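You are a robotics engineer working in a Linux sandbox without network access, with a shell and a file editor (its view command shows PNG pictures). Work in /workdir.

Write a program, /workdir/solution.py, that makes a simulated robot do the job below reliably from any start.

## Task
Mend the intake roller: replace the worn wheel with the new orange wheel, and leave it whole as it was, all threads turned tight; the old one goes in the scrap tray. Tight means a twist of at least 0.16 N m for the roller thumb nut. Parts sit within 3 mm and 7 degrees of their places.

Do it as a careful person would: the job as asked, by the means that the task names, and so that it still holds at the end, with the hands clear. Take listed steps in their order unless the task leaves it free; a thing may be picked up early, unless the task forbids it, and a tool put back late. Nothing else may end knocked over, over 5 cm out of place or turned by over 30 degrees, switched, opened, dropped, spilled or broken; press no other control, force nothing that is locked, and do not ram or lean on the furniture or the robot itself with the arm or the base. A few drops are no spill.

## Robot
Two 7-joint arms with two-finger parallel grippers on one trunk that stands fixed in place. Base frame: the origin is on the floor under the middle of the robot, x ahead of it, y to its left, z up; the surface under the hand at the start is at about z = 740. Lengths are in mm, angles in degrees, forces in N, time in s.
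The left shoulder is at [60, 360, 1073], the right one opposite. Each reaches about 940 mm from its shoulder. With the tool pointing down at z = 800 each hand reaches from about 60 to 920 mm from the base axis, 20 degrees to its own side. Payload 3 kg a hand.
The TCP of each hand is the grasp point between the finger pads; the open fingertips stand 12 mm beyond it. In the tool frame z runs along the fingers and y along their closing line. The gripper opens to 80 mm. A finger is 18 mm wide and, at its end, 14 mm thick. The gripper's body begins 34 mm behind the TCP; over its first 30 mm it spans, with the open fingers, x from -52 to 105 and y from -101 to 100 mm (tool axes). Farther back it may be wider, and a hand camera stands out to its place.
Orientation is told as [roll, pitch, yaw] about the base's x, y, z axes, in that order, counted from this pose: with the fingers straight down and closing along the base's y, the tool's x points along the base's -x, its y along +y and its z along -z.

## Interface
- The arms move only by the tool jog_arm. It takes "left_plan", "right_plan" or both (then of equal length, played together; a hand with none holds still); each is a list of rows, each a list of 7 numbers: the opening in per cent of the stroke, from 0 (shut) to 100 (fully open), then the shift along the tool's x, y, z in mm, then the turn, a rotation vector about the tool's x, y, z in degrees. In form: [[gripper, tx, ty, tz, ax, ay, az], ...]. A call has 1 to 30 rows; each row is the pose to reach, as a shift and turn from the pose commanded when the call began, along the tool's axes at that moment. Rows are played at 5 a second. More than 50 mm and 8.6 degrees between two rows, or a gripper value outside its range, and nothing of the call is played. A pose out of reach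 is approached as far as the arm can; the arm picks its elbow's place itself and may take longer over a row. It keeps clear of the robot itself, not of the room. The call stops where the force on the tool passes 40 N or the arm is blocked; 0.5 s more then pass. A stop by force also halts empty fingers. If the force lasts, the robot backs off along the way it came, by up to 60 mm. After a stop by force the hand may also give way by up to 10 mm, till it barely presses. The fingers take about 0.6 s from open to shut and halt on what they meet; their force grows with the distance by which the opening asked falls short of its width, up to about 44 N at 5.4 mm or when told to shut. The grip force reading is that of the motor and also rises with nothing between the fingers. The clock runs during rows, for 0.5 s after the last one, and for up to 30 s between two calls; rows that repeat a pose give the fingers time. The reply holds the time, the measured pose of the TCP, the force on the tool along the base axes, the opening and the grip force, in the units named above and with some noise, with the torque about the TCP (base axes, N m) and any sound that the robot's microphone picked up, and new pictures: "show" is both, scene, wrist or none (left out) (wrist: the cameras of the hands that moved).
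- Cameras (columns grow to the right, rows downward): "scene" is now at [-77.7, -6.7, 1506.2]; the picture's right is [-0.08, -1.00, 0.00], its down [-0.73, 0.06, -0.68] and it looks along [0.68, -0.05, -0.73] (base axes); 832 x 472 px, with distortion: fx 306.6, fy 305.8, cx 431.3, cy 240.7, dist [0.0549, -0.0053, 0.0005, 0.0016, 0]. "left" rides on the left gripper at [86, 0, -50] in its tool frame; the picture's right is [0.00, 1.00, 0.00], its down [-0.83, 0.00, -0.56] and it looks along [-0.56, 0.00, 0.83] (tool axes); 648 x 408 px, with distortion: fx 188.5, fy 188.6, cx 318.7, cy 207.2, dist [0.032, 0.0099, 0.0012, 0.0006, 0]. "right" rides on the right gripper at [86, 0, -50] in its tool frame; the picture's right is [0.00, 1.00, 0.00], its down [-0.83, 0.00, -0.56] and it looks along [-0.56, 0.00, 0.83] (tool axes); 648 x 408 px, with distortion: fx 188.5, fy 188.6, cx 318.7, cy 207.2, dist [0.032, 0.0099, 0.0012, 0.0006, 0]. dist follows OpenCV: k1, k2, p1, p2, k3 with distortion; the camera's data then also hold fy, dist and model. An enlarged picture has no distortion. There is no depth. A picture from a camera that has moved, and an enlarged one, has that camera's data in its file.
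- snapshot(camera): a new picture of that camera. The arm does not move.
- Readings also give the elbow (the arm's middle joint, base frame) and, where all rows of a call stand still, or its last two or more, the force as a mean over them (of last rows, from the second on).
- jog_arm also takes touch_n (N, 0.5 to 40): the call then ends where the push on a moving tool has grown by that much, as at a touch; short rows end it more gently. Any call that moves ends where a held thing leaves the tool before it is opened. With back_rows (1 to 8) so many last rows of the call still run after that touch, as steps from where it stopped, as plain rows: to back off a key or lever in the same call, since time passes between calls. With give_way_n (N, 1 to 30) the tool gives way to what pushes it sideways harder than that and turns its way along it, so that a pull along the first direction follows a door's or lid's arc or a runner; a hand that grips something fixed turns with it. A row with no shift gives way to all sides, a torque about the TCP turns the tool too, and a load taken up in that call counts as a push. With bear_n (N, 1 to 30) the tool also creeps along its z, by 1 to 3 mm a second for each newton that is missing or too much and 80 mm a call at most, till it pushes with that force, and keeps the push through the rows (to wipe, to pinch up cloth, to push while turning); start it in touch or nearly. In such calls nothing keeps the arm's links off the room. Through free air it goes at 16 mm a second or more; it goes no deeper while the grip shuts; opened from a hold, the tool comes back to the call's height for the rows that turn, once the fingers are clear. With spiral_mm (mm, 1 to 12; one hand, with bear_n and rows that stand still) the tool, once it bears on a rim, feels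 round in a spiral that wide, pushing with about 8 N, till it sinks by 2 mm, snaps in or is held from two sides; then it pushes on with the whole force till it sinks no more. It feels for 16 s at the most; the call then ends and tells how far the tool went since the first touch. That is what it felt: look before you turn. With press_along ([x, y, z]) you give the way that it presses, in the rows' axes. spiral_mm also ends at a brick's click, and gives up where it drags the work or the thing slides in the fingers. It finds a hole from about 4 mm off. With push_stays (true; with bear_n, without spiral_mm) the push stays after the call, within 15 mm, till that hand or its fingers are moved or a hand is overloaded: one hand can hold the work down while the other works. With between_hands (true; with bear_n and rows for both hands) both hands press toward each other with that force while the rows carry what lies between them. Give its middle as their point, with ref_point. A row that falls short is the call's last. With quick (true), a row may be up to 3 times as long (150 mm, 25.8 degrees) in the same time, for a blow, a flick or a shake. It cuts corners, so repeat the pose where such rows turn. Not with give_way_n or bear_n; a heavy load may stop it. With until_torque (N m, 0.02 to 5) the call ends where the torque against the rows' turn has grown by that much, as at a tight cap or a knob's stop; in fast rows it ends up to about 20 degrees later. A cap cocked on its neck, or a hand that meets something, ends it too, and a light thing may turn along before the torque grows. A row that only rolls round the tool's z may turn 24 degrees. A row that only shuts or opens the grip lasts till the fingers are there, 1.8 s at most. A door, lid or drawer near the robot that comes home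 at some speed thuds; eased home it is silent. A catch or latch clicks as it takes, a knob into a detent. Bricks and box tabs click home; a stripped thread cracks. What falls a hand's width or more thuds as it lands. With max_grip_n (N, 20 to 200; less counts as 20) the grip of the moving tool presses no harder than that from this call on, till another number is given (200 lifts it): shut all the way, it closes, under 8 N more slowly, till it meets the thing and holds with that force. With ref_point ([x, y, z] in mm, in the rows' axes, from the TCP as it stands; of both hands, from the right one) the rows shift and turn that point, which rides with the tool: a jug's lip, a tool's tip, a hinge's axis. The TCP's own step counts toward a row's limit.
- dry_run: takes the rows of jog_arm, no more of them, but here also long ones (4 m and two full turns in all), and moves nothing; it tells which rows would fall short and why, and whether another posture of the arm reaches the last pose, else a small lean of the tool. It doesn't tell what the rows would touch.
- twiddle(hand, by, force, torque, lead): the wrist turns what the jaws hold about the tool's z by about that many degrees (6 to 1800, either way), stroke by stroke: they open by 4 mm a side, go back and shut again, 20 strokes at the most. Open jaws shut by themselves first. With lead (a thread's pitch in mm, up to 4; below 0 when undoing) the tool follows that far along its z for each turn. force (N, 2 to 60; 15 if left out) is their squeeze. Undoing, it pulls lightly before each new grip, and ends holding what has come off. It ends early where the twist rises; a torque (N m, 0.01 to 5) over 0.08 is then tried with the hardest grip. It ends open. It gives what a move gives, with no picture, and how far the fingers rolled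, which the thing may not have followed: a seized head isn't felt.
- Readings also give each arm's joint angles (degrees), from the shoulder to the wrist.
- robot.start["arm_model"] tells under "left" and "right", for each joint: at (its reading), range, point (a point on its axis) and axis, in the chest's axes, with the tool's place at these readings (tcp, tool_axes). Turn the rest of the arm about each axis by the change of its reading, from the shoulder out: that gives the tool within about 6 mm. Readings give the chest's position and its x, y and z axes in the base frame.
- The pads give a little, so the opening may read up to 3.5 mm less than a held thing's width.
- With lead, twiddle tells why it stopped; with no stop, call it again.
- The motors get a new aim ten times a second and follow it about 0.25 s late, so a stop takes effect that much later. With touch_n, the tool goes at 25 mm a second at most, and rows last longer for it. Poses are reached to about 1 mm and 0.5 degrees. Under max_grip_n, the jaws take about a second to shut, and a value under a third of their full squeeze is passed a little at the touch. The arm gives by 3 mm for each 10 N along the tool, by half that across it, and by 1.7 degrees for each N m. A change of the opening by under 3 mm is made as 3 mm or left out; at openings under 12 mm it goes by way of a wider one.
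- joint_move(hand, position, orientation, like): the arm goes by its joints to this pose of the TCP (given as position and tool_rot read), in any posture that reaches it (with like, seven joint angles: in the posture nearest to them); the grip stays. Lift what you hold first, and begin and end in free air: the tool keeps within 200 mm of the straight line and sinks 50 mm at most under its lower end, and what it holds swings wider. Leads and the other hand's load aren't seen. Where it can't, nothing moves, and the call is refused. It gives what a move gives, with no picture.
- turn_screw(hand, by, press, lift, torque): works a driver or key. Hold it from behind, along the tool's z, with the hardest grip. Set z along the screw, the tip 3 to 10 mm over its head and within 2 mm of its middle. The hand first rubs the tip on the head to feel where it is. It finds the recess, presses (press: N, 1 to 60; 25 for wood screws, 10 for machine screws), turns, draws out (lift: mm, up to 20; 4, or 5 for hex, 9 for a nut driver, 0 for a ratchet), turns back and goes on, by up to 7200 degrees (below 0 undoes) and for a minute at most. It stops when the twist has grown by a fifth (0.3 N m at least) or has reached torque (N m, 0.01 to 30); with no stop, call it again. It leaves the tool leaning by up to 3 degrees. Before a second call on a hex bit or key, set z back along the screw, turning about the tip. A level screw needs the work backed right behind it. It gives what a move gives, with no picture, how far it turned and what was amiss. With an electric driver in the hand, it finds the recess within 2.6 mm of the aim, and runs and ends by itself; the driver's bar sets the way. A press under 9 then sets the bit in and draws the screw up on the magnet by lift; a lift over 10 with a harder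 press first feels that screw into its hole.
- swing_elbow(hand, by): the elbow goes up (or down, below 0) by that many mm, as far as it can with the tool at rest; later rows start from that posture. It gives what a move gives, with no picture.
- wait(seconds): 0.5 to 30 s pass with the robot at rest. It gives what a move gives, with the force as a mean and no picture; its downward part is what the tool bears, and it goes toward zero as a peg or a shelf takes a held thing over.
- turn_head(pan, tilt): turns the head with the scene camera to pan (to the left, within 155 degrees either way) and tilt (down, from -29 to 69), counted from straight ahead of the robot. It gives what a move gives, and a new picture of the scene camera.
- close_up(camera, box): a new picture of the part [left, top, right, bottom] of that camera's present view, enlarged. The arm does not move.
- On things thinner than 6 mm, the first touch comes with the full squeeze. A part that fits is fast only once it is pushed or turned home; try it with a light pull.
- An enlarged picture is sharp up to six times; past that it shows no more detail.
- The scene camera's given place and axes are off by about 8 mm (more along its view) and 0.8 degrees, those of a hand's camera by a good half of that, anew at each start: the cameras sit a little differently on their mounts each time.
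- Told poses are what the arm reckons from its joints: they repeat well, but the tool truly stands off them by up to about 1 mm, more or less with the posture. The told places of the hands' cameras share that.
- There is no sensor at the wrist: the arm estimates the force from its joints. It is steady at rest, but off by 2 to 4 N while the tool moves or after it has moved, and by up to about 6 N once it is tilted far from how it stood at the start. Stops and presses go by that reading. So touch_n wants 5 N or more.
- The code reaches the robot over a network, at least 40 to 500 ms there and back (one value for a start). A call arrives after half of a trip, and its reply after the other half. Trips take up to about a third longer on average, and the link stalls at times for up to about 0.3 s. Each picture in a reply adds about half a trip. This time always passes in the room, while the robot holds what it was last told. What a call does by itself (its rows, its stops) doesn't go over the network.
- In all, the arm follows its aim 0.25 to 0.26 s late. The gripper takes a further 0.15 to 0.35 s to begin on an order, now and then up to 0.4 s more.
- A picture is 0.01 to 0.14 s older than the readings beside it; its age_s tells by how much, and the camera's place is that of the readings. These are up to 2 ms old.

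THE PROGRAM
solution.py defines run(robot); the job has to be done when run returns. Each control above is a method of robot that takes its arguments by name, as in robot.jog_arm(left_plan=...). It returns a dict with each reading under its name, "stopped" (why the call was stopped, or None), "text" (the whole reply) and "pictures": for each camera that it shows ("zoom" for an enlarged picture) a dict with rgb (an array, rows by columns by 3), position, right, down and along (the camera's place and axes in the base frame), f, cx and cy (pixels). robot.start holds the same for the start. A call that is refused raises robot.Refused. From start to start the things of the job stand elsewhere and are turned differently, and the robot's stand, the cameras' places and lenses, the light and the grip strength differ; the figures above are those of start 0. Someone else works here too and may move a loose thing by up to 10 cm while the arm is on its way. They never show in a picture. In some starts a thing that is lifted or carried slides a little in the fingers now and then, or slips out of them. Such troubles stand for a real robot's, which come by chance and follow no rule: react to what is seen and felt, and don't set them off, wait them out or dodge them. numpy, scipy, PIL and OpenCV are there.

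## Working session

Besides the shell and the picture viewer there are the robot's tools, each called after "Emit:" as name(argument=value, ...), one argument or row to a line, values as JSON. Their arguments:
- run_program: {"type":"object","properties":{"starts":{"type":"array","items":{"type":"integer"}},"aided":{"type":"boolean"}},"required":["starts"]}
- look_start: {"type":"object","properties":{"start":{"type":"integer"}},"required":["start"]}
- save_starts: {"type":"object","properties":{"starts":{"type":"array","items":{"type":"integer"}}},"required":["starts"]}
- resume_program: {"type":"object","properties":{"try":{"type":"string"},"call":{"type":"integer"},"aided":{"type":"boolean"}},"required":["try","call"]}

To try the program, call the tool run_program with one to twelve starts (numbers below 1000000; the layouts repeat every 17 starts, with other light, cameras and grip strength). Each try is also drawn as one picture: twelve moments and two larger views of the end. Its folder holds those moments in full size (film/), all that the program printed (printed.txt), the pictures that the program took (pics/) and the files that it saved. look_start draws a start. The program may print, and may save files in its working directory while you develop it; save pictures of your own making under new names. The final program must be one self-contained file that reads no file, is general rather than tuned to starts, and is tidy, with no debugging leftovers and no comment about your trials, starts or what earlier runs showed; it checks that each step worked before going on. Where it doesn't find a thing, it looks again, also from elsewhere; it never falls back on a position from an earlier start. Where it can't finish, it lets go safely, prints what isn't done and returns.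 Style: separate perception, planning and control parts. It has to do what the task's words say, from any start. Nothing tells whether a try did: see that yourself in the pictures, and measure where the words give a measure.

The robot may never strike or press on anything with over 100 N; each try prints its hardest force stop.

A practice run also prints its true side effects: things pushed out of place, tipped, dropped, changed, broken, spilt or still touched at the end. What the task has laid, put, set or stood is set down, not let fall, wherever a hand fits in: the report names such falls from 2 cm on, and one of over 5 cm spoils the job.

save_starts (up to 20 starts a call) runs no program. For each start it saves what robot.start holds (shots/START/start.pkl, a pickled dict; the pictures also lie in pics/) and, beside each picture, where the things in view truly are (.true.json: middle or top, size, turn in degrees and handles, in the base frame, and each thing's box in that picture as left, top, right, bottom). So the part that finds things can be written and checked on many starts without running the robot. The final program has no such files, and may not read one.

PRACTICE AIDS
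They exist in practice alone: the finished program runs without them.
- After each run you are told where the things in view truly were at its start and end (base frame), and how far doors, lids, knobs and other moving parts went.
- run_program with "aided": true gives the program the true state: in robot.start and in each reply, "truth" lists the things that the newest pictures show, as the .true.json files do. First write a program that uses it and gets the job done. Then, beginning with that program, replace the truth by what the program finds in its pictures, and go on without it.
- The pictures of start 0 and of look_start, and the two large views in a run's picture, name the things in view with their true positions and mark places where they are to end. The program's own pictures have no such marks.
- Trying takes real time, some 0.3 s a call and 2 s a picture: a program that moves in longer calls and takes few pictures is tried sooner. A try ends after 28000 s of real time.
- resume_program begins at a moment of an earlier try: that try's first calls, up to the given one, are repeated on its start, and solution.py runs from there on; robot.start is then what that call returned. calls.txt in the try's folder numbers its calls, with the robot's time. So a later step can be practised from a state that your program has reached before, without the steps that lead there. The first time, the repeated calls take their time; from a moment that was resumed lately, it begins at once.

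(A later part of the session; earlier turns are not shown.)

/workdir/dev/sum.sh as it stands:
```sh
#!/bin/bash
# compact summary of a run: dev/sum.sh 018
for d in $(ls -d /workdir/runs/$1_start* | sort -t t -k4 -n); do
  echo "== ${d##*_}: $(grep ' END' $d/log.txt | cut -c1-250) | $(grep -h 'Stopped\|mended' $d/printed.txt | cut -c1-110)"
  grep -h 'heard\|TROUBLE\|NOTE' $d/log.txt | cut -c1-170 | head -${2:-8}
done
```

Emit:
run_program(
  starts=[19,25,26,31,17,28],
  aided=true,
)

```text
start 19: the program ran to its end; ended at 671 s after 454 calls; force stops 0; side effects: none; picture: runs/029_start19/film.png
truly, at the start (base frame, mm): roller pulley middle [705.0, -230.0, 787.0], turned -90.0 degrees; green wheel middle [705.0, -230.0, 826.0], turned -90.0 degrees; orange wheel middle [597.0, -240.0, 746.0], turned -46.0 degrees; roller spacer middle [705.0, -230.0, 882.0], turned -90.0 degrees; green wheel middle [705.0, -230.0, 901.0], turned -90.0 degrees; roller spacer middle [705.0, -230.0, 920.0], turned -90.0 degrees; roller bearing middle [705.0, -230.0, 937.0], turned -90.0 degrees; roller thumb nut middle [705.0, -230.0, 950.0], turned -90.0 degrees; worn wheel middle [705.0, -230.0, 864.0], turned -90.0 degrees; rol scrap top [793.0, -280.0, 744.0], turned 92.0 degrees
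truly, at the end (base frame, mm): roller pulley middle [705.0, -230.0, 787.0], turned -90.0 degrees; green wheel middle [705.0, -230.0, 826.0], turned -90.0 degrees; orange wheel middle [705.0, -230.0, 863.0], turned -90.0 degrees; roller spacer middle [705.0, -230.0, 882.0], turned -90.0 degrees; green wheel middle [705.0, -230.0, 901.0], turned -90.0 degrees; roller spacer middle [705.0, -230.0, 920.0], turned -150.0 degrees; roller bearing middle [705.0, -230.0, 937.0], turned -90.0 degrees; roller thumb nut middle [705.0, -230.0, 950.0], turned -70.0 degrees; worn wheel middle [805.0, -281.0, 750.0], turned -52.0 degrees; rol scrap top [798.0, -280.0, 744.0], turned 92.0 degrees; scrap tray middle [798.0, -280.0, 754.0], turned 92.0 degrees; roller leaflet middle [972.0, -256.0, 873.0], turned -89.0 degrees; fuse pack middle [705.0, 75.0, 749.0], turned -4.0 degrees; orange breaker middle [703.0, -560.0, 764.0], turned 0.0 degrees; orange breaker middle [663.0, -560.0, 764.0], turned 0.0 degrees; relay middle [759.0, -560.0, 765.0], turned 0.0 degrees
truly, parts that move: green spares carton right side turns from 90 (shut) to 0 (open) degrees: 0 at the start, 0 to 0 on the way, 0 at the end; green spares carton right front ear turns from 90 (shut) to 0 (open) degrees: -0 at the start, -0 to -0 on the way, -0 at the end; green spares carton right back ear turns from 90 (shut) to 0 (open) degrees: 0 at the start, 0 to 0 on the way, 0 at the end
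The roller is mended and the worn wheel is in the scrap tray.

start 25: the program ran to its end; ended at 1441 s after 653 calls; force stops 0; side effects: none; picture: runs/029_start25/film.png
truly, at the start (base frame, mm): roller pulley middle [705.0, -130.0, 787.0], turned -90.0 degrees; green wheel middle [705.0, -130.0, 826.0], turned -90.0 degrees; roller spacer middle [705.0, -130.0, 845.0], turned -90.0 degrees; orange wheel middle [841.0, -120.0, 746.0], turned 159.0 degrees; roller spacer middle [705.0, -130.0, 882.0], turned -90.0 degrees; green wheel middle [705.0, -130.0, 901.0], turned -90.0 degrees; roller spacer middle [705.0, -130.0, 920.0], turned -90.0 degrees; roller bearing middle [705.0, -130.0, 937.0], turned -90.0 degrees; roller thumb nut middle [705.0, -130.0, 950.0], turned -90.0 degrees; worn wheel middle [705.0, -130.0, 864.0], turned -90.0 degrees; rol scrap top [645.0, 5.0, 744.0], turned -78.0 degrees; shim tin middle [595.0, 175.0, 749.0], turned -102.0 degrees
truly, at the end (base frame, mm): roller pulley middle [705.0, -130.0, 787.0], turned -90.0 degrees; green wheel middle [705.0, -130.0, 826.0], turned -90.0 degrees; roller spacer middle [705.0, -130.0, 845.0], turned -90.0 degrees; orange wheel middle [705.0, -130.0, 863.0], turned 150.0 degrees; roller spacer middle [705.0, -130.0, 882.0], turned -90.0 degrees; green wheel middle [705.0, -130.0, 901.0], turned -91.0 degrees; roller spacer middle [705.0, -130.0, 920.0], turned -90.0 degrees; roller bearing middle [705.0, -130.0, 937.0], turned -91.0 degrees; roller thumb nut middle [705.0, -130.0, 950.0], turned -132.0 degrees; worn wheel middle [642.0, 6.0, 750.0], turned -100.0 degrees; rol scrap top [646.0, 5.0, 744.0], turned -78.0 degrees; scrap tray middle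 [646.0, 5.0, 754.0], turned -78.0 degrees; shim tin middle [595.0, 175.0, 749.0], turned -102.0 degrees; fuse pack middle [705.0, 175.0, 749.0], turned -4.0 degrees; green spares carton right side middle [650.0, 257.0, 741.0], turned to 0.0 degrees (shut 90.0, open 0.0); green spares carton right front ear middle [565.0, 257.0, 741.0], turned to -0.0 degrees (shut 90.0, open 0.0)
truly, parts that move: green spares carton right front ear turns from 90 (shut) to 0 (open) degrees: -0 at the start, -0 to -0 on the way, -0 at the end; green spares carton right side turns from 90 (shut) to 0 (open) degrees: 0 at the start, 0 to 0 on the way, 0 at the end
The roller is mended and the worn wheel is in the scrap tray.

start 26: the program ran to its end; ended at 1299 s after 653 calls; force stops 0; side effects: none; picture: runs/029_start26/film.png
truly, at the start (base frame, mm): roller pulley middle [755.0, 20.0, 787.0], turned -90.0 degrees; green wheel middle [755.0, 20.0, 826.0], turned -90.0 degrees; orange wheel middle [852.0, 40.0, 746.0], turned -89.0 degrees; roller spacer middle [755.0, 20.0, 882.0], turned -90.0 degrees; green wheel middle [755.0, 20.0, 901.0], turned -90.0 degrees; roller spacer middle [755.0, 20.0, 920.0], turned -90.0 degrees; roller bearing middle [755.0, 20.0, 937.0], turned -90.0 degrees; roller thumb nut middle [755.0, 20.0, 950.0], turned -90.0 degrees; worn wheel middle [755.0, 20.0, 864.0], turned -90.0 degrees; rol scrap top [775.0, 189.0, 744.0], turned -54.0 degrees; yellow breaker middle [633.0, -310.0, 764.0], turned 0.0 degrees; orange breaker middle [593.0, -310.0, 764.0], turned 0.0 degrees; green breaker middle [673.0, -310.0, 764.0], turned 0.0 degrees; orange breaker middle [713.0, -310.0, 764.0], turned 0.0 degrees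; orange breaker middle [753.0, -310.0, 764.0], turned 0.0 degrees; breaker holder middle [705.0, -310.0, 749.0], turned 0.0 degrees
truly, at the end (base frame, mm): roller pulley middle [755.0, 20.0, 787.0], turned -90.0 degrees; green wheel middle [755.0, 20.0, 826.0], turned -90.0 degrees; orange wheel middle [755.0, 20.0, 863.0], turned -90.0 degrees; green wheel middle [755.0, 20.0, 901.0], turned -90.0 degrees; roller spacer middle [755.0, 20.0, 920.0], turned -89.0 degrees; roller bearing middle [755.0, 20.0, 937.0], turned -90.0 degrees; roller thumb nut middle [755.0, 20.0, 950.0], turned 32.0 degrees; worn wheel middle [778.0, 191.0, 750.0], turned -110.0 degrees; rol scrap top [776.0, 188.0, 744.0], turned -54.0 degrees; scrap tray middle [776.0, 188.0, 754.0], turned -54.0 degrees; fuse pack middle [755.0, 325.0, 749.0], turned -4.0 degrees; shim tin middle [645.0, 325.0, 749.0], turned -102.0 degrees; green spares carton right back ear middle [783.0, 407.0, 741.0], turned to 0.0 degrees (shut 90.0, open 0.0); green spares carton right side middle [700.0, 407.0, 741.0], turned to 0.0 degrees (shut 90.0, open 0.0); green spares carton right lid wing middle [864.0, 418.0, 741.0], turned to 0.0 degrees (shut 90.0, open 0.0); green spares carton right front ear middle [615.0, 407.0, 741.0], turned to -0.0 degrees (shut 90.0, open 0.0)
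truly, parts that move: green spares carton right front ear turns from 90 (shut) to 0 (open) degrees: -0 at the start, -0 to -0 on the way, -0 at the end; green spares carton right side turns from 90 (shut) to 0 (open) degrees: 0 at the start, 0 to 0 on the way, 0 at the end; green spares carton right back ear turns from 90 (shut) to 0 (open) degrees: 0 at the start, 0 to 0 on the way, 0 at the end; green spares carton right lid wing turns from 90 (shut) to 0 (open) degrees: 0 at the start, 0 to 0 on the way, 0 at the end
The roller is mended and the worn wheel is in the scrap tray.

start 31: the program ran to its end; ended at 669 s after 432 calls; force stops 0; side effects: none; picture: runs/029_start31/film.png
truly, at the start (base frame, mm): roller pulley middle [705.0, -130.0, 787.0], turned -90.0 degrees; green wheel middle [705.0, -130.0, 826.0], turned -90.0 degrees; roller spacer middle [705.0, -130.0, 845.0], turned -90.0 degrees; orange wheel middle [794.0, -57.0, 746.0], turned 80.0 degrees; roller spacer middle [705.0, -130.0, 882.0], turned -90.0 degrees; green wheel middle [705.0, -130.0, 901.0], turned -90.0 degrees; roller spacer middle [705.0, -130.0, 920.0], turned -90.0 degrees; roller bearing middle [705.0, -130.0, 937.0], turned -90.0 degrees; roller thumb nut middle [705.0, -130.0, 950.0], turned -90.0 degrees; worn wheel middle [705.0, -130.0, 864.0], turned -90.0 degrees; rol scrap top [730.0, 80.0, 744.0], turned -96.0 degrees; shim tin middle [595.0, 175.0, 749.0], turned -102.0 degrees
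truly, at the end (base frame, mm): roller pulley middle [705.0, -130.0, 787.0], turned -90.0 degrees; green wheel middle [705.0, -130.0, 826.0], turned -90.0 degrees; roller spacer middle [705.0, -130.0, 845.0], turned -90.0 degrees; orange wheel middle [705.0, -130.0, 863.0], turned 30.0 degrees; roller spacer middle [705.0, -130.0, 882.0], turned -30.0 degrees; green wheel middle [705.0, -130.0, 901.0], turned -90.0 degrees; roller spacer middle [705.0, -130.0, 920.0], turned -90.0 degrees; roller bearing middle [705.0, -130.0, 937.0], turned -88.0 degrees; roller thumb nut middle [705.0, -130.0, 950.0], turned 133.0 degrees; worn wheel middle [729.0, 80.0, 750.0], turned -42.0 degrees; rol scrap top [733.0, 82.0, 744.0], turned -96.0 degrees; scrap tray middle [733.0, 82.0, 754.0], turned -96.0 degrees; fuse pack middle [705.0, 175.0, 749.0], turned -4.0 degrees; shim tin middle [595.0, 175.0, 749.0], turned -102.0 degrees; green spares carton right back ear middle [733.0, 257.0, 741.0], turned to 0.0 degrees (shut 90.0, open 0.0); green spares carton right side middle [650.0, 257.0, 741.0], turned to 0.0 degrees (shut 90.0, open 0.0)
truly, parts that move: green spares carton right side turns from 90 (shut) to 0 (open) degrees: 0 at the start, 0 to 0 on the way, 0 at the end; green spares carton right front ear turns from 90 (shut) to 0 (open) degrees: -0 at the start, -0 to -0 on the way, -0 at the end; green spares carton right back ear turns from 90 (shut) to 0 (open) degrees: 0 at the start, 0 to 0 on the way, 0 at the end
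The roller is mended and the worn wheel is in the scrap tray.

start 17: the program ran to its end; ended at 708 s after 407 calls; force stops 0; side effects: none; picture: runs/029_start17/film.png
truly, at the start (base frame, mm): roller pulley middle [505.0, -30.0, 787.0], turned -90.0 degrees; green wheel middle [505.0, -30.0, 826.0], turned -90.0 degrees; orange wheel middle [581.0, -73.0, 746.0], turned -171.0 degrees; roller spacer middle [505.0, -30.0, 882.0], turned -90.0 degrees; green wheel middle [505.0, -30.0, 901.0], turned -90.0 degrees; roller spacer middle [505.0, -30.0, 920.0], turned -90.0 degrees; roller bearing middle [505.0, -30.0, 937.0], turned -90.0 degrees; roller thumb nut middle [505.0, -30.0, 950.0], turned -90.0 degrees; worn wheel middle [505.0, -30.0, 864.0], turned -90.0 degrees; rol scrap top [583.0, 95.0, 744.0], turned -88.0 degrees; relay middle [559.0, -360.0, 765.0], turned 0.0 degrees; orange breaker middle [503.0, -360.0, 764.0], turned 0.0 degrees
truly, at the end (base frame, mm): roller pulley middle [505.0, -30.0, 787.0], turned -90.0 degrees; green wheel middle [505.0, -30.0, 826.0], turned -90.0 degrees; orange wheel middle [505.0, -30.0, 863.0], turned 150.0 degrees; roller spacer middle [505.0, -30.0, 882.0], turned -90.0 degrees; green wheel middle [505.0, -30.0, 901.0], turned -90.0 degrees; roller spacer middle [505.0, -30.0, 920.0], turned -90.0 degrees; roller bearing middle [505.0, -30.0, 937.0], turned -90.0 degrees; roller thumb nut middle [505.0, -30.0, 950.0], turned 147.0 degrees; worn wheel middle [582.0, 97.0, 750.0], turned -50.0 degrees; rol scrap top [585.0, 94.0, 744.0], turned -87.0 degrees; scrap tray middle [585.0, 94.0, 754.0], turned -87.0 degrees; fuse pack middle [505.0, 275.0, 749.0], turned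 -4.0 degrees; roller leaflet middle [837.0, -11.0, 873.0], turned -79.0 degrees; shim tin middle [395.0, 275.0, 749.0], turned -102.0 degrees; green spares carton right back ear middle [533.0, 357.0, 741.0], turned to 0.0 degrees (shut 90.0, open 0.0); green spares carton right lid wing middle [614.0, 367.0, 741.0], turned to 0.0 degrees (shut 90.0, open 0.0)
truly, parts that move: green spares carton right side turns from 90 (shut) to 0 (open) degrees: 0 at the start, 0 to 0 on the way, 0 at the end; green spares carton right front ear turns from 90 (shut) to 0 (open) degrees: -0 at the start, -0 to -0 on the way, -0 at the end; green spares carton right back ear turns from 90 (shut) to 0 (open) degrees: 0 at the start, 0 to 0 on the way, 0 at the end; green spares carton right lid wing turns from 90 (shut) to 0 (open) degrees: 0 at the start, 0 to 0 on the way, 0 at the end
The roller is mended and the worn wheel is in the scrap tray.

start 28: the program ran to its end; ended at 716 s after 475 calls; force stops 0; side effects: rol worn was dropped, not set down; picture: runs/029_start28/film.png
truly, at the start (base frame, mm): roller pulley middle [605.0, -30.0, 787.0], turned -90.0 degrees; green wheel middle [605.0, -30.0, 826.0], turned -90.0 degrees; orange wheel middle [542.0, -182.0, 746.0], turned 154.0 degrees; roller spacer middle [605.0, -30.0, 882.0], turned -90.0 degrees; green wheel middle [605.0, -30.0, 901.0], turned -90.0 degrees; roller spacer middle [605.0, -30.0, 920.0], turned -90.0 degrees; roller bearing middle [605.0, -30.0, 937.0], turned -90.0 degrees; roller thumb nut middle [605.0, -30.0, 950.0], turned -90.0 degrees; worn wheel middle [605.0, -30.0, 864.0], turned -90.0 degrees; rol scrap top [533.0, 105.0, 744.0], turned -88.0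 degrees; green breaker middle [523.0, -360.0, 764.0], turned 0.0 degrees; orange breaker middle [563.0, -360.0, 764.0], turned 0.0 degrees; yellow breaker middle [483.0, -360.0, 764.0], turned 0.0 degrees; orange breaker middle [603.0, -360.0, 764.0], turned 0.0 degrees; orange breaker middle [443.0, -360.0, 764.0], turned 0.0 degrees; relay middle [659.0, -360.0, 765.0], turned 0.0 degrees
truly, at the end (base frame, mm): roller pulley middle [605.0, -30.0, 787.0], turned -90.0 degrees; green wheel middle [605.0, -30.0, 826.0], turned -90.0 degrees; orange wheel middle [605.0, -30.0, 863.0], turned 150.0 degrees; roller spacer middle [605.0, -30.0, 882.0], turned -30.0 degrees; green wheel middle [605.0, -30.0, 901.0], turned -90.0 degrees; roller spacer middle [605.0, -30.0, 920.0], turned -90.0 degrees; roller bearing middle [605.0, -30.0, 937.0], turned -28.0 degrees; roller thumb nut middle [605.0, -30.0, 950.0], turned 150.0 degrees; worn wheel middle [554.0, 124.0, 750.0], turned -96.0 degrees; rol scrap top [532.0, 109.0, 744.0], turned -88.0 degrees; scrap tray middle [532.0, 109.0, 754.0], turned -88.0 degrees; shim tin middle [495.0, 275.0, 749.0], turned -102.0 degrees; fuse pack middle [605.0, 275.0, 749.0], turned -4.0 degrees; green spares carton right side middle [550.0, 357.0, 741.0], turned to 0.0 degrees (shut 90.0, open 0.0); green spares carton right front ear middle [465.0, 357.0, 741.0], turned to -0.0 degrees (shut 90.0, open 0.0); green spares carton right back ear middle [633.0, 357.0, 741.0], turned to 0.0 degrees (shut 90.0, open 0.0)
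truly, parts that move: green spares carton right front ear turns from 90 (shut) to 0 (open) degrees: -0 at the start, -0 to -0 on the way, -0 at the end; green spares carton right back ear turns from 90 (shut) to 0 (open) degrees: 0 at the start, 0 to 0 on the way, 0 at the end; green spares carton right lid wing turns from 90 (shut) to 0 (open) degrees: 0 at the start, 0 to 0 on the way, 0 at the end; green spares carton right side turns from 90 (shut) to 0 (open) degrees: 0 at the start, 0 to 0 on the way, 0 at the end
The roller is mended and the worn wheel is in the scrap tray.
```

```bash
cd /workdir && dev/sum.sh 029 30
```

```text
== start17: [407] t=706.5 END | The roller is mended and the worn wheel is in the scrap tray.
[173] t=298.9 NOTE DROP spacer [ -1.4   0.8 214.5]
[173] t=298.9 TROUBLE the part slipped out of the hand play <- move <- rise <- lift_off_shaft <- take_off
== start19: [454] t=670.7 END | The roller is mended and the worn wheel is in the scrap tray.
[280] t=413.3 NOTE DROP spacer [ 29.  118.8 254.4]
[280] t=413.3 TROUBLE the part slipped out of the hand play <- move <- rise <- pick_up <- fetch <- bring_to_stud <- put_on
[330] t=490.0 NOTE DROP bearing [ -59.1 -150.1   40.2]
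[330] t=490.0 TROUBLE the part slipped out of the hand play <- move <- rise <- pick_up <- fetch <- bring_to_stud <- put_on
== start25: [653] t=1440.0 END | The roller is mended and the worn wheel is in the scrap tray.
[152] t=213.9 NOTE DROP spacer [ -31.3 -179.2   83.3]
[152] t=213.9 TROUBLE the part slipped out of the hand play <- move <- travel <- lower <- set_down <- take_off
[225] t=325.9 NOTE drag right orange wheel
[235] t=365.5 NOTE drag right orange wheel
[245] t=404.3 NOTE drag right orange wheel
[255] t=443.4 NOTE drag right orange wheel
[265] t=482.5 NOTE drag right orange wheel
[275] t=520.9 NOTE drag right orange wheel
[285] t=558.5 NOTE drag right orange wheel
[291] t=594.7 TROUBLE the orange wheel can't be brought into a good grip fetch <- bring_to_stud <- put_on <- <module>
[296] t=597.1 NOTE drag right orange wheel
[304] t=633.1 NOTE drag right orange wheel
[313] t=670.4 NOTE drag right orange wheel
[322] t=710.9 NOTE drag right orange wheel
[332] t=748.8 NOTE drag right orange wheel
[342] t=786.5 NOTE drag right orange wheel
[352] t=827.3 NOTE drag right orange wheel
[357] t=870.1 TROUBLE the orange wheel can't be brought into a good grip fetch <- bring_to_stud <- put_on <- <module>
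[362] t=873.6 NOTE drag right orange wheel
[371] t=917.9 NOTE drag right orange wheel
[389] t=986.3 NOTE DROP orange wheel [119.6 -18.5 112.2]
[389] t=986.3 TROUBLE the part slipped out of the hand play <- move <- rise <- pick_up <- fetch <- bring_to_stud <- put_on
[393] t=995.4 NOTE unwind  ()
[485] t=1158.2 NOTE shift right spacer
[487] t=1163.7 TROUBLE the spacer has moved pick_up <- shift <- improve <- fetch <- bring_to_stud <- put_on
[492] t=1171.0 NOTE shift right spacer
[494] t=1176.1 TROUBLE the spacer has moved pick_up <- shift <- improve <- fetch <- bring_to_stud <- put_on
[499] t=1184.1 NOTE shift right spacer
[501] t=1189.0 TROUBLE the spacer has moved pick_up <- shift <- improve <- fetch <- bring_to_stud <- put_on
[504] t=1197.5 NOTE unwind  ()
== start26: [653] t=1298.1 END | The roller is mended and the worn wheel is in the scrap tray.
[207] t=338.6 NOTE drag left orange wheel
[216] t=364.0 NOTE drag left orange wheel
[225] t=391.2 NOTE drag left orange wheel
[235] t=420.0 NOTE drag left orange wheel
[245] t=450.2 NOTE drag left orange wheel
[255] t=478.1 NOTE drag left orange wheel
[265] t=505.6 NOTE drag left orange wheel
[269] t=529.3 TROUBLE the orange wheel can't be brought into a good grip fetch <- bring_to_stud <- put_on <- <module>
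[274] t=533.7 NOTE drag left orange wheel
[283] t=558.3 NOTE drag left orange wheel
[293] t=583.9 NOTE drag left orange wheel
[301] t=607.7 NOTE drag left orange wheel
[311] t=633.4 NOTE drag left orange wheel
[321] t=661.0 NOTE drag left orange wheel
[331] t=688.6 NOTE drag left orange wheel
[337] t=714.7 TROUBLE the orange wheel can't be brought into a good grip fetch <- bring_to_stud <- put_on <- <module>
[342] t=718.5 NOTE drag left orange wheel
[352] t=746.3 NOTE drag left orange wheel
[362] t=772.4 NOTE drag left orange wheel
[372] t=799.0 NOTE drag left orange wheel
[381] t=824.4 NOTE shift left orange wheel
[422] t=902.8 TROUBLE the spacer has moved pick_up <- fetch <- bring_to_stud <- put_on
[429] t=915.7 TROUBLE the spacer has moved pick_up <- fetch <- bring_to_stud <- put_on
[512] t=1066.8 NOTE DROP bearing [ -0.6   1.2 254.8]
[512] t=1066.8 TROUBLE the part slipped out of the hand play <- move <- travel <- bring_to_stud <- put_on
[525] t=1082.9 NOTE slid 1.0 4.2
[560] t=1140.4 TROUBLE the thumb nut has moved pick_up <- fetch <- bring_to_stud <- screw_on
== start28: [475] t=715.7 END | The roller is mended and the worn wheel is in the scrap tray.
[200] t=283.0 NOTE DROP worn wheel [-23.6  44.3 255.5]
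[200] t=283.0 TROUBLE the part slipped out of the hand play <- move <- travel <- lower <- scrap
[260] t=376.1 NOTE DROP spacer [-117.9  -74.1  255. ]
[260] t=376.1 TROUBLE the part slipped out of the hand play <- move <- travel <- bring_to_stud <- put_on
[308] t=458.7 NOTE grip missed 0.0 50.8
[308] t=458.7 TROUBLE the fingers missed the green wheel grip <- take <- pick_up <- fetch <- bring_to_stud <- put_on
[314] t=464.3 NOTE shift right green wheel
== start31: [432] t=668.0 END | The roller is mended and the worn wheel is in the scrap tray.
[157] t=222.4 NOTE DROP green wheel [ -31.4 -178.2  219.6]
[157] t=222.4 TROUBLE the part slipped out of the hand play <- move <- travel <- lower <- set_down <- take_off
[240] t=364.6 TROUBLE the spacer has moved pick_up <- fetch <- bring_to_stud <- put_on
```

```bash
cd /workdir && awk -F'[][]' '$2>=218 && $2<=262' runs/029_start25/log.txt | cut -c1-150 | head -40; awk '$1>=226 && $1<=245' runs/029_start25/moves.txt | cut -c1-170
```

```text
[219] t=321.1    identify scrap tray 0 [645.    5.4 739.5] yaw 11.5 lean 0.0 share 1.00 err [-1.   0.4  9. ] tilt None
[222] t=322.7    identify worn wheel 0 [640.7   6.8 743.2] yaw 20.2 lean 0.0 share 1.00 err [-1.3  0.8 -0.5] tilt 0
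[222] t=322.7 STEP put_on orange wheel
[222] t=322.7    plan right fitting 0/357 inf
[225] t=325.9    identify orange wheel 0 [ 839.9 -119.4  739.2] yaw 39.0 lean 0.0 share 1.00 err [-1.1  0.6 -0.5] tilt 0
[225] t=325.9    plan right fitting 0/357 inf
[225] t=325.9    plan right taking 0/330 inf
[225] t=325.9    plan left taking 0/330 inf
[225] t=325.9    plan right pressing 64/12060 15.3
[225] t=325.9    plan right dragging 263/10260 9.6
[225] t=325.9    plan right dragging 563/1824 15.9
[225] t=325.9 NOTE drag right orange wheel
[229] t=357.4    felt True [ 0.3 -0.3  7.3]
[231] t=363.9    plan right fitting 6/357 177.9
[234] t=365.5    identify orange wheel 0 [ 811.2 -221.9  741.2] yaw -28.0 lean 0.0 share 0.00 err [ -28.8 -100.9    1.5] tilt 0
[234] t=365.5    identify orange wheel 1 [ 810.4 -221.1  741.2] yaw 40.0 lean 0.0 share 0.00 err [ -29.6 -100.1    1.5] tilt 0
[234] t=365.5    identify orange wheel 2 [ 823.2 -218.7  741.2] yaw -4.0 lean 0.0 share 0.00 err [-16.8 -97.7  20.6] tilt 0
[235] t=365.5    identify orange wheel 0 [ 839.5 -121.5  737.9] yaw 39.0 lean 0.0 share 1.00 err [-0.5 -0.5 -1.7] tilt 0
[235] t=365.5    plan right fitting 0/357 inf
[235] t=365.5    plan right taking 0/330 inf
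[235] t=365.5    plan left taking 0/330 inf
[235] t=365.5    plan right pressing 71/12060 19.2
[235] t=365.5    plan right dragging 246/10260 18.2
[235] t=365.5    plan right dragging 543/1824 19.9
[235] t=365.5 NOTE drag right orange wheel
[239] t=395.9    felt True [-0.1  0.2  7.4]
[241] t=402.6    plan right fitting 5/357 164.3
[244] t=404.3    identify orange wheel 0 [ 821.  -230.4  741.2] yaw -28.0 lean 0.0 share 0.00 err [ -19.  -107.4    1.5] tilt 0
[244] t=404.3    identify orange wheel 1 [ 821.  -231.2  741.2] yaw 28.0 lean 0.0 share 0.00 err [ -19.  -108.2    1.5] tilt 0
[244] t=404.3    identify orange wheel 2 [ 822.6 -231.2  741.2] yaw 0.0 lean 0.0 share 0.00 err [ -17.4 -108.2   20.6] tilt 0
[245] t=404.3    identify orange wheel 0 [ 839.4 -123.5  738.1] yaw 38.9 lean 0.0 share 1.00 err [-0.6 -0.5 -1.6] tilt 0
[245] t=404.3    plan right fitting 0/357 inf
[245] t=404.3    plan right taking 0/330 inf
[245] t=404.3    plan left taking 0/330 inf
[245] t=404.3    plan right pressing 77/12060 21.4
[245] t=404.3    plan right dragging 255/10260 20.6
[245] t=404.3    plan right dragging 550/1824 22.0
[245] t=404.3 NOTE drag right orange wheel
[249] t=435.1    felt True [0.5 0.5 7.2]
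[251] t=442.0    plan right fitting 3/357 231.3
226 353.1 right 14 {} [867.9, -183.3, 801.9] [4.5, 32.0, -150.2] F [-0.8, 0.2, -0.6] M [-0.07, 0.0, -0.1] o 79.6 0.1 [-13, 69, 34, 70, -53, 20, -170] False
227 354.1 right 2 {} [868.0, -181.5, 802.3] [4.5, 32.0, -150.2] F [-0.4, 0.2, 0.1] M [-0.19, 0.07, 0.0] o 79.6 0.0 [-13, 69, 34, 70, -53, 20, -170] False
228 355.1 right 2 {} [868.1, -181.8, 803.6] [5.0, 31.7, -149.5] F [-0.2, 0.9, 0.1] M [0.04, 0.06, -0.17] o 79.6 0.1 [-13, 69, 34, 70, -53, 21, -170] False
229 357.4 right 8 {'touch_n': 6.0} [868.5, -182.2, 771.9] [4.9, 31.7, -149.5] F [-0.3, -0.2, 0.7] M [-0.08, 0.19, -0.04] o 79.6 0.2 [-11, 73, 33, 66, -53, 19, -171] True
230 361.4 right 17 {} [848.4, -281.4, 771.9] [5.0, 31.7, -149.5] F [-0.2, 1.4, -0.1] M [-0.17, 0.08, -0.33] o 79.6 0.1 [-23, 68, 33, 78, -54, 14, -176] False
231 363.9 right 9 {} [847.0, -281.4, 995.8] [4.7, 32.1, -149.8] F [0.8, 0.2, 0.9] M [-0.03, 0.22, -0.17] o 79.6 0.0 [-34, 48, 50, 87, -43, 30, -181] False
232 365.5 right 3 {} [808.9, -227.0, 996.0] [0.2, 45.1, -142.1] F [1.6, -1.3, 0.6] M [0.15, 0.18, 0.0] o 79.6 0.2 [-43, 51, 58, 100, -44, 13, -188] False
236 391.5 right 10 {} [867.6, -185.2, 802.9] [4.5, 32.1, -149.9] F [-0.2, 0.8, 1.2] M [-0.04, 0.12, -0.15] o 79.6 0.0 [-13, 69, 33, 70, -51, 19, -171] False
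237 392.6 right 2 {} [867.7, -184.3, 802.1] [5.0, 31.8, -149.7] F [0.3, 0.1, 1.1] M [-0.03, 0.09, -0.1] o 79.6 0.0 [-12, 69, 33, 70, -51, 20, -171] False
238 393.6 right 2 {} [867.7, -184.4, 802.0] [5.0, 31.8, -149.7] F [0.2, 0.3, 1.3] M [-0.07, 0.07, -0.11] o 79.6 0.0 [-12, 69, 33, 70, -51, 20, -171] False
239 395.9 right 8 {'touch_n': 6.0} [867.5, -184.6, 772.0] [4.9, 31.8, -149.7] F [0.8, 0.5, 1.2] M [-0.01, 0.23, 0.01] o 79.6 0.3 [-11, 72, 31, 67, -52, 18, -171] True
240 400.2 right 18 {} [847.4, -284.9, 771.5] [4.6, 32.1, -149.9] F [-1.8, 0.2, -0.1] M [0.02, -0.14, -0.05] o 79.6 0.0 [-23, 68, 33, 79, -52, 13, -176] False
241 402.6 right 9 {} [846.8, -285.7, 995.5] [4.5, 32.1, -150.0] F [-0.7, 0.3, -0.3] M [-0.06, -0.09, 0.04] o 79.6 0.0 [-34, 48, 49, 88, -42, 30, -182] False
242 404.3 right 3 {} [809.1, -231.2, 996.3] [0.3, 45.1, -142.2] F [0.3, -1.1, -0.3] M [0.05, -0.05, -0.05] o 79.6 0.1 [-43, 51, 58, 100, -43, 13, -189] False
```

```bash
cd /workdir && awk -F'[][]' '$2>=203 && $2<=400' runs/029_start26/log.txt | grep 'identify\|felt' | cut -c1-130 | head -14; awk '$1>=208 && $1<=225' runs/029_start26/moves.txt | cut -c1-170
```

```text
[203] t=327.4    identify worn wheel 0 [778.2 192.4 741.1] yaw 9.8 lean 0.0 share 0.99 err [ 0.2  1.4 -2.5] tilt 0
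[207] t=338.6    identify orange wheel 0 [852.7  41.4 736.6] yaw 30.7 lean 0.0 share 1.00 err [ 0.7  1.4 -3.1] tilt 0
[210] t=355.1    felt True [ 0.4 -0.3  8.1]
[215] t=364.0    identify orange wheel 0 [859.3 149.9 739.7] yaw -28.0 lean 0.0 share 0.02 err [  6.3 108.9   0. ] tilt 0
[215] t=364.0    identify orange wheel 1 [864.1 151.  739.6] yaw -28.0 lean 0.0 share 0.00 err [ 11.1 110.   -0.1] tilt 0
[215] t=364.0    identify orange wheel 2 [866.5 151.  739.6] yaw 36.0 lean 0.0 share 0.00 err [ 13.5 110.   19. ] tilt 0
[216] t=364.0    identify orange wheel 0 [853.3  41.7 737.4] yaw 30.5 lean 0.0 share 1.00 err [ 0.3  0.7 -2.3] tilt 0
[219] t=382.1    felt True [-0.3 -0.4  7.7]
[224] t=391.2    identify orange wheel 0 [862.2 151.9 739.7] yaw -24.0 lean 0.0 share 0.02 err [  9.2 109.9   0. ] tilt 0
[224] t=391.2    identify orange wheel 1 [863.8 151.1 739.6] yaw -32.0 lean 0.0 share 0.00 err [ 10.8 109.1  -0.1] tilt 0
[224] t=391.2    identify orange wheel 2 [867.8 151.9 739.6] yaw 40.0 lean 0.0 share 0.00 err [ 14.8 109.9  19. ] tilt 0
[225] t=391.2    identify orange wheel 0 [853.7  42.7 737.3] yaw 30.7 lean 0.0 share 1.00 err [ 0.7  0.7 -2.4] tilt 0
[229] t=411.2    felt True [0.5 0.6 7.3]
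[234] t=420.0    identify orange wheel 0 [861.8 151.4 739.6] yaw -32.0 lean 0.0 share 0.02 err [  8.8 107.4  -0. ] tilt 0
208 351.3 left 12 {} [859.2, 109.0, 799.5] [-4.1, 20.9, 175.3] F [1.3, 0.7, 1.6] M [0.12, 0.24, 0.2] o 79.6 0.0 [3, 72, 28, 54, -49, 44, -143] False
209 352.5 left 2 {} [859.7, 110.1, 800.4] [-4.6, 20.8, 175.1] F [2.1, 1.5, 0.7] M [0.0, 0.2, 0.15] o 79.6 0.0 [3, 72, 28, 53, -49, 44, -143] False
210 355.1 left 8 {'touch_n': 6.0} [860.2, 110.1, 770.5] [-4.5, 20.8, 175.1] F [2.3, 1.5, 2.0] M [0.14, 0.34, 0.12] o 79.6 0.0 [4, 76, 27, 49, -49, 43, -143] True
211 359.5 left 18 {} [880.4, 210.8, 770.8] [-4.5, 20.9, 175.1] F [1.9, 0.6, 1.6] M [-0.01, 0.13, 0.18] o 79.6 0.0 [-4, 74, 27, 54, -48, 39, -150] False
212 362.1 left 9 {} [878.3, 210.4, 994.3] [-4.5, 20.8, 175.2] F [1.2, 2.0, 3.8] M [-0.08, 0.31, -0.05] o 79.6 0.1 [-8, 53, 33, 61, -40, 54, -155] False
213 364.0 left 5 {} [861.2, 148.2, 994.8] [-0.3, 44.9, 146.6] F [0.8, 1.2, 3.8] M [0.3, 0.4, 0.31] o 79.6 0.1 [-23, 55, 49, 82, -46, 17, -177] False
217 378.5 left 12 {} [859.9, 111.5, 800.7] [-4.3, 21.1, 175.1] F [2.6, 1.5, 2.9] M [0.07, 0.3, 0.09] o 79.6 0.0 [4, 71, 25, 54, -46, 43, -144] False
218 379.6 left 2 {} [860.1, 111.2, 800.3] [-4.3, 21.1, 175.1] F [1.8, 1.3, 2.3] M [0.07, 0.24, 0.08] o 79.6 0.0 [4, 71, 25, 54, -46, 43, -144] False
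219 382.1 left 8 {'touch_n': 6.0} [860.1, 110.8, 770.1] [-4.2, 21.1, 175.2] F [2.6, 1.5, 4.7] M [-0.03, 0.48, -0.03] o 79.6 0.1 [5, 75, 24, 50, -46, 42, -144] True
220 386.5 left 18 {} [880.7, 211.6, 769.7] [-4.3, 21.1, 175.1] F [0.3, 1.8, 0.7] M [0.06, 0.03, 0.08] o 79.6 0.1 [-3, 73, 25, 54, -45, 38, -151] False
221 389.1 left 9 {} [880.6, 211.0, 994.2] [-4.2, 20.7, 175.2] F [1.7, 1.2, 0.6] M [-0.03, 0.16, 0.05] o 79.6 0.0 [-6, 53, 31, 60, -38, 54, -156] False
222 391.2 left 5 {} [863.3, 149.7, 994.6] [0.0, 44.8, 146.9] F [1.3, 0.7, 1.8] M [0.3, 0.44, 0.28] o 79.6 0.1 [-22, 54, 46, 82, -41, 16, -180] False
```

```bash
cd /workdir && for d in 026_start8 026_start9 027_start9 027_start14 025_start9; do echo == $d; grep -A14 'STEP put_on orange' runs/$d/log.txt | grep -v 'share 0\.[0-4]' | cut -c1-125 | head -13; done; grep -A9 'def drag(' runs/027_start9/solution.py; grep -A22 'def dragging(' runs/027_start9/solution.py
```

```text
== 026_start8
[198] t=332.2 STEP put_on orange wheel
[198] t=332.2    plan right fitting 0/357 inf
[201] t=336.2    identify orange wheel 0 [ 840.2 -119.1  738.6] yaw 39.1 lean 0.0 share 1.00 err [-0.8  0.9 -1. ] tilt 0
[201] t=336.2    plan right fitting 0/357 inf
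[201] t=336.2    plan right taking 0/330 inf
[201] t=336.2    plan left taking 0/330 inf
[201] t=336.2    plan right dragging 2/444 182.6
[201] t=336.2    plan right dragging 15/1197 10.0
[201] t=336.2    plan right dragging 3/38 207.8
[201] t=336.2 NOTE drag right orange wheel
[204] t=341.2    identify orange wheel 0 [ 840.3 -119.2  738.6] yaw 39.1 lean 0.0 share 1.00 err [-0.7  0.8 -1. ] tilt 0
[204] t=341.2    plan right dragging 2/444 183.2
[204] t=341.2    plan right dragging 15/1197 10.0
== 026_start9
== 027_start9
[216] t=376.8 STEP put_on orange wheel
[216] t=376.8    plan left fitting 0/357 inf
[219] t=380.9    identify orange wheel 0 [852.2  37.4 738.3] yaw 30.9 lean 0.0 share 1.00 err [ 0.2 -1.6 -1.4] tilt 0
[219] t=380.9    plan left fitting 0/357 inf
[219] t=380.9    plan left taking 0/330 inf
[219] t=380.9    plan right taking 0/330 inf
[219] t=380.9    plan left dragging 0/444 inf
[219] t=380.9    plan right dragging 0/444 inf
[219] t=380.9 NOTE overlook  False
[219] t=380.9    plan left fitting 0/357 inf
[222] t=385.8    identify orange wheel 0 [852.3  37.4 738.2] yaw 31.0 lean 0.0 share 1.00 err [ 0.3 -1.6 -1.4] tilt 0
[222] t=385.8    plan left fitting 0/357 inf
[222] t=385.8    plan left taking 0/330 inf
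== 027_start14
[200] t=287.5 STEP put_on orange wheel
[200] t=287.5    plan right fitting 3/357 250.1
[203] t=291.8    identify orange wheel 0 [795.2 -56.4 737.4] yaw -39.7 lean 0.0 share 1.00 err [ 1.2  0.6 -2.2] tilt 0
[203] t=291.8    plan right fitting 3/357 234.5
[203] t=291.8    pick right orange wheel [794.6 -55.7 757.5 306.9  45.    0. ]
[205] t=295.4    identify orange wheel 0 [794.8 -56.9 737.9] yaw -39.7 lean 0.0 share 1.00 err [ 0.8  0.1 -1.7] tilt 0
[207] t=298.8    felt False [0.3 0.7 0.9]
[209] t=303.6    plan right seating 3/7 8.4
[213] t=307.2    see_in_hand orange wheel 0 [ 706.4 -129.1  976.2] yaw -30.4 lean 0.9 share 0.99 err [ 0.3 -0.2 -2.4] tilt 1
[213] t=307.2    hold shift 0.7 lean 0.6 raw [-3.6  0.6  2.3]
[217] t=312.7    felt True [-0.3  0.2 87.3]
[220] t=323.9    TEXT the right tool went since the first touch: [-0.8, -0.3, -77.3]
[221] t=325.1    felt True [-0.1  0.6  5.8]
== 025_start9
    def drag(self, part):
        """Slides a part out of a place where the fingers can't close on it."""
        self.observer.find(part)
        way, arm = self.planner.dragging(part), self.arm
        if way is None:
            return
        arm.travel(shifted(way[0], 30.0 * UP), 0.0, settle=True)
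        if arm.feel_to(shifted(way[0], -8.0 * UP)):
            pressed = [at_height(pose, arm.pose[2]) for pose in way]
            arm.move(pressed[-1], step=6.0)
    def dragging(self, part):
        """Poses through which a corner of the shut fingers, pressed on a part, slides it to where it can be taken."""
        start, shares = part.frame.origin, np.linspace(0.0, 1.0, 5)
        slides = np.concatenate([length * direction(np.arange(12) * 30.0) for length in (50.0, 95.0)])
        room = self.bench.room(part, start + shares[:, None, None] * slides)
        slides = slides[room.min(0) >= min(4.0, room[0, 0] - 1.0)]
        presses = pose_at(np.zeros(3), self.headings(15.0, 270.0)[:, None, None], np.array([10.0, 25.0, 40.0])[:, None],
                          np.array([-25.0, -12.0, 12.0, 25.0])).reshape(-1, 6)
        corners = np.array([(-9.0, y, FINGERTIP) for y in (-14.0, 14.0)]) @ tool_axes(presses).transpose(0, 2, 1)
        presses = shifted(presses, start + part.look.height * UP - corners[np.arange(len(presses)), corners[..., 2].argmin(1)])
        cost = self.rehearse([presses], 0.0, part)
        presses = presses[np.argsort(cost)[:min(12, np.isfinite(cost).sum())]]
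        if not len(presses) or not len(slides):
            return None
        grips = grip_pose(start + slides[:, None, None], self.headings(20.0, 200.0)[:, None], np.array([0.0, 25.0, 45.0]))
        ease = self.rehearse([grips.reshape(-1, 6)], approach_opening(part.kind), part).reshape(len(slides), -1).min(1)
        bias = ease.clip(0, 500.0) + 0.5 * level_distance(start + slides, self.arm.linkage.shoulder)
        return self.choose_way([shifted(presses[:, None], share * slides) for share in shares], 0.0, part, bias)

    def offering(self, bank):
        """A level hand in front of the robot whose fingers point at the other arm."""
        places = np.array([(x, 0.0, self.bench.foot[2] + 400.0) for x in (350.0, 420.0, 490.0)])
        return self.choose([pose_at(places[:, None], self.windings(-90.0 * self.arm.linkage.side), 90.0, bank)], self.arm.STROKE)
```

```bash
cd /workdir && for d in 026_start8 027_start9; do echo == $d; grep -A70 'STEP put_on orange' runs/$d/log.txt | grep -v 'share 0\.[0-4]\| plan ' | cut -c1-125 | head -14; done; awk '$1>=205 && $1<=212' runs/026_start8/moves.txt | cut -c1-150;  awk -F'[][]' '$2>=372 && $2<=384' runs/029_start26/log.txt | grep -v 'share 0\.[0-4]'| cut -c1-130; awk -F'[][]' '$2>=362 && $2<=384' runs/029_start25/log.txt | grep -v 'share 0\.[0-4]\| plan '| cut -c1-130; awk '$1>=372 && $1<=378' runs/029_start25/moves.txt | cut -c1-150
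```

```text
== 026_start8
[198] t=332.2 STEP put_on orange wheel
[201] t=336.2    identify orange wheel 0 [ 840.2 -119.1  738.6] yaw 39.1 lean 0.0 share 1.00 err [-0.8  0.9 -1. ] tilt 0
[201] t=336.2 NOTE drag right orange wheel
[204] t=341.2    identify orange wheel 0 [ 840.3 -119.2  738.6] yaw 39.1 lean 0.0 share 1.00 err [-0.7  0.8 -1. ] tilt 0
[208] t=353.1    felt True [-0.2 -0.   3.5]
[213] t=362.4    identify orange wheel 0 [ 840.8 -207.4  738.6] yaw 39.2 lean 0.0 share 1.00 err [-0.2 -0.4 -1.1] tilt 0
[213] t=362.4    pick right orange wheel [ 840.2 -208.   757.8  402.4   45.     0. ]
[215] t=366.5    identify orange wheel 0 [ 840.6 -206.9  739. ] yaw 39.1 lean 0.0 share 1.00 err [-0.4  0.1 -0.7] tilt 0
[217] t=370.7    felt False [ 0.4  0.6 -0.1]
[223] t=382.3    see_in_hand orange wheel 0 [ 705.8 -127.1  977.8] yaw -90.2 lean 0.8 share 1.00 err [-0.1  0.8 -0.8] tilt 0
[223] t=382.3    hold shift 0.8 lean 0.7 raw [-2.1  0.7  0.6]
[226] t=387.9    felt True [-0.5 -0.8 85.5]
[230] t=401.8    TEXT the right tool went since the first touch: [-1.3, -2.1, -79.7]
[231] t=403.1    felt True [ 0.2 -0.2  5.4]
== 027_start9
[216] t=376.8 STEP put_on orange wheel
[219] t=380.9    identify orange wheel 0 [852.2  37.4 738.3] yaw 30.9 lean 0.0 share 1.00 err [ 0.2 -1.6 -1.4] tilt 0
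[219] t=380.9 NOTE overlook  False
[222] t=385.8    identify orange wheel 0 [852.3  37.4 738.2] yaw 31.0 lean 0.0 share 1.00 err [ 0.3 -1.6 -1.4] tilt 0
[222] t=385.8 NOTE overlook  False
[222] t=385.8 TROUBLE the orange wheel is out of reach improve <- fetch <- bring_to_stud <- put_on
[226] t=391.9    identify orange wheel 0 [852.3  37.4 738.2] yaw 30.9 lean 0.0 share 1.00 err [ 0.3 -1.6 -1.4] tilt 0
[226] t=391.9 NOTE overlook  False
[226] t=391.9 TROUBLE the orange wheel is out of reach improve <- fetch <- bring_to_stud <- put_on
[230] t=398.1    identify orange wheel 0 [852.3  37.5 738.4] yaw 31.0 lean 0.0 share 1.00 err [ 0.3 -1.5 -1.3] tilt 0
[230] t=398.1 NOTE overlook  False
[230] t=398.1 TROUBLE the orange wheel is out of reach improve <- fetch <- bring_to_stud <- put_on
[232] t=407.9 NOTE unwind  ()
[236] t=415.4    identify orange wheel 0 [853.2  37.2 738.3] yaw 30.8 lean 0.0 share 1.00 err [ 1.2 -1.8 -1.3] tilt 0
205 347.9 right 14 {} [836.0, -113.8, 802.7] [-31.0, 35.4, -176.6] F [0.0, 1.0, -0.6] M [0.11, -0.11, -0.06] o 0.0 34.1 [-25, 84, 57, 75, -59, 15, -16
206 349.2 right 2 {} [837.9, -113.8, 804.0] [-31.6, 35.4, -177.5] F [-0.4, 0.9, -0.9] M [0.19, -0.27, -0.09] o 0.0 33.9 [-25, 84, 57, 75, -59, 14, -16
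207 350.4 right 2 {} [837.0, -113.3, 803.2] [-30.9, 35.9, -177.1] F [0.7, 2.1, -0.7] M [0.17, -0.08, -0.12] o 0.0 34.2 [-24, 83, 56, 75, -59, 14, -161
208 353.1 right 8 {'touch_n': 6.0} [837.1, -113.7, 768.9] [-30.9, 35.8, -177.1] F [0.1, -0.7, 0.8] M [0.29, 0.01, 0.06] o 0.0 33.8 [-23, 88, 55, 71, -
209 357.1 right 16 {} [838.1, -208.5, 770.1] [-31.7, 35.7, -177.4] F [0.8, 1.7, 3.4] M [0.01, -0.1, -0.06] o 0.0 34.3 [-35, 89, 59, 78, -56, 16, -174]
210 359.9 right 10 {} [837.4, -209.4, 995.9] [-31.6, 35.6, -177.3] F [-0.1, 1.3, -0.6] M [0.09, -0.14, -0.23] o 0.0 34.0 [-44, 69, 72, 88, -51, 29, -1
211 362.4 right 5 {} [831.4, -223.7, 996.0] [-0.2, 45.0, -137.8] F [-0.5, 0.9, -1.3] M [0.08, -0.18, -0.32] o 79.9 0.1 [-46, 68, 72, 91, -61, 28, -188
[372] t=799.0    identify orange wheel 0 [852.3  67.9 737.4] yaw 29.4 lean 0.0 share 1.00 err [ 0.3  0.9 -2.3] tilt 0
[372] t=799.0    plan left fitting 0/357 inf
[372] t=799.0    plan left taking 0/330 inf
[372] t=799.0    plan right taking 0/330 inf
[372] t=799.0    plan left pressing 127/12060 54.5
[372] t=799.0    plan left dragging 33/5670 124.2
[372] t=799.0    plan left dragging 171/1008 55.2
[372] t=799.0 NOTE drag left orange wheel
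[375] t=817.1    felt True [0.4 0.4 7.4]
[377] t=822.5    plan left fitting 0/357 inf
[381] t=824.4    identify orange wheel 0 [850.4  87.3 736.9] yaw 26.6 lean 0.0 share 1.00 err [ 0.4  1.3 -2.8] tilt 0
[381] t=824.4    plan left fitting 0/357 inf
[381] t=824.4    plan left taking 3/330 232.0
[381] t=824.4 NOTE shift left orange wheel
[381] t=824.4    pick left orange wheel [853.5  87.3 755.2  -3.4  15.    0. ]
[383] t=830.5    identify orange wheel 0 [848.7  88.1 737.6] yaw 26.6 lean 0.0 share 1.00 err [-1.3  2.1 -2. ] tilt 0
[362] t=873.6    identify orange wheel 0 [ 825.6 -143.4  739.1] yaw 37.7 lean 0.0 share 1.00 err [-0.4  0.6 -0.6] tilt 0
[362] t=873.6 NOTE drag right orange wheel
[365] t=908.6    felt True [0.4 0.2 7.2]
[371] t=917.9    identify orange wheel 0 [ 824.1 -146.2  739. ] yaw 37.6 lean 0.0 share 1.00 err [-0.9  0.8 -0.7] tilt 0
[371] t=917.9 NOTE drag right orange wheel
[374] t=953.9    felt True [ 0.3 -0.5  7.5]
[381] t=970.7    identify orange wheel 0 [ 824.7 -148.4  738. ] yaw 37.4 lean 0.0 share 1.00 err [ 0.7 -1.4 -1.6] tilt 0
[381] t=970.7    pick right orange wheel [ 824.  -150.2  757.7   87.9   45.     0. ]
[383] t=975.5    identify orange wheel 0 [ 824.  -147.9  739. ] yaw 37.4 lean 0.0 share 1.00 err [-0.  -0.9 -0.6] tilt 0
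372 950.3 right 12 {} [827.3, -216.2, 801.1] [4.7, 21.1, 179.5] F [0.1, 0.8, 0.9] M [-0.16, 0.11, -0.06] o 79.6 0.0 [-4, 57, 20, 79, -47, 32, -137] Fa
373 951.4 right 2 {} [828.4, -216.5, 802.2] [4.1, 21.2, 179.3] F [0.0, 1.6, -0.3] M [-0.33, 0.18, -0.14] o 79.6 0.0 [-5, 57, 20, 79, -47, 31, -137] Fa
374 953.9 right 8 {'touch_n': 6.0} [828.5, -216.7, 771.6] [4.1, 21.2, 179.3] F [-0.8, 0.1, 1.3] M [-0.14, 0.16, 0.05] o 79.6 0.0 [-4, 61, 19, 76, -47,
375 958.5 right 20 {} [768.7, -315.9, 771.6] [4.1, 20.9, 179.3] F [0.1, 0.4, -0.4] M [-0.17, 0.18, -0.22] o 79.6 0.0 [-13, 50, 16, 97, -52, 18, -135] 
376 961.1 right 9 {} [768.9, -315.6, 996.7] [4.1, 20.8, 179.3] F [-0.4, 1.1, -0.5] M [-0.11, -0.03, -0.03] o 79.6 0.0 [-25, 27, 33, 102, -34, 37, -152
377 968.2 right 30 {} [690.6, -276.9, 996.8] [1.2, 39.8, -14.5] F [-1.3, 0.1, -0.3] M [0.08, 0.04, 0.08] o 79.6 0.1 [0, 50, 5, 51, 9, 114, 21] False
378 970.7 right 9 {} [768.9, -259.6, 996.4] [-0.4, 45.0, -72.6] F [-0.5, -0.2, -1.4] M [0.2, -0.05, -0.08] o 79.6 0.0 [-5, 46, 4, 65, 38, 87, 62] Fals
```

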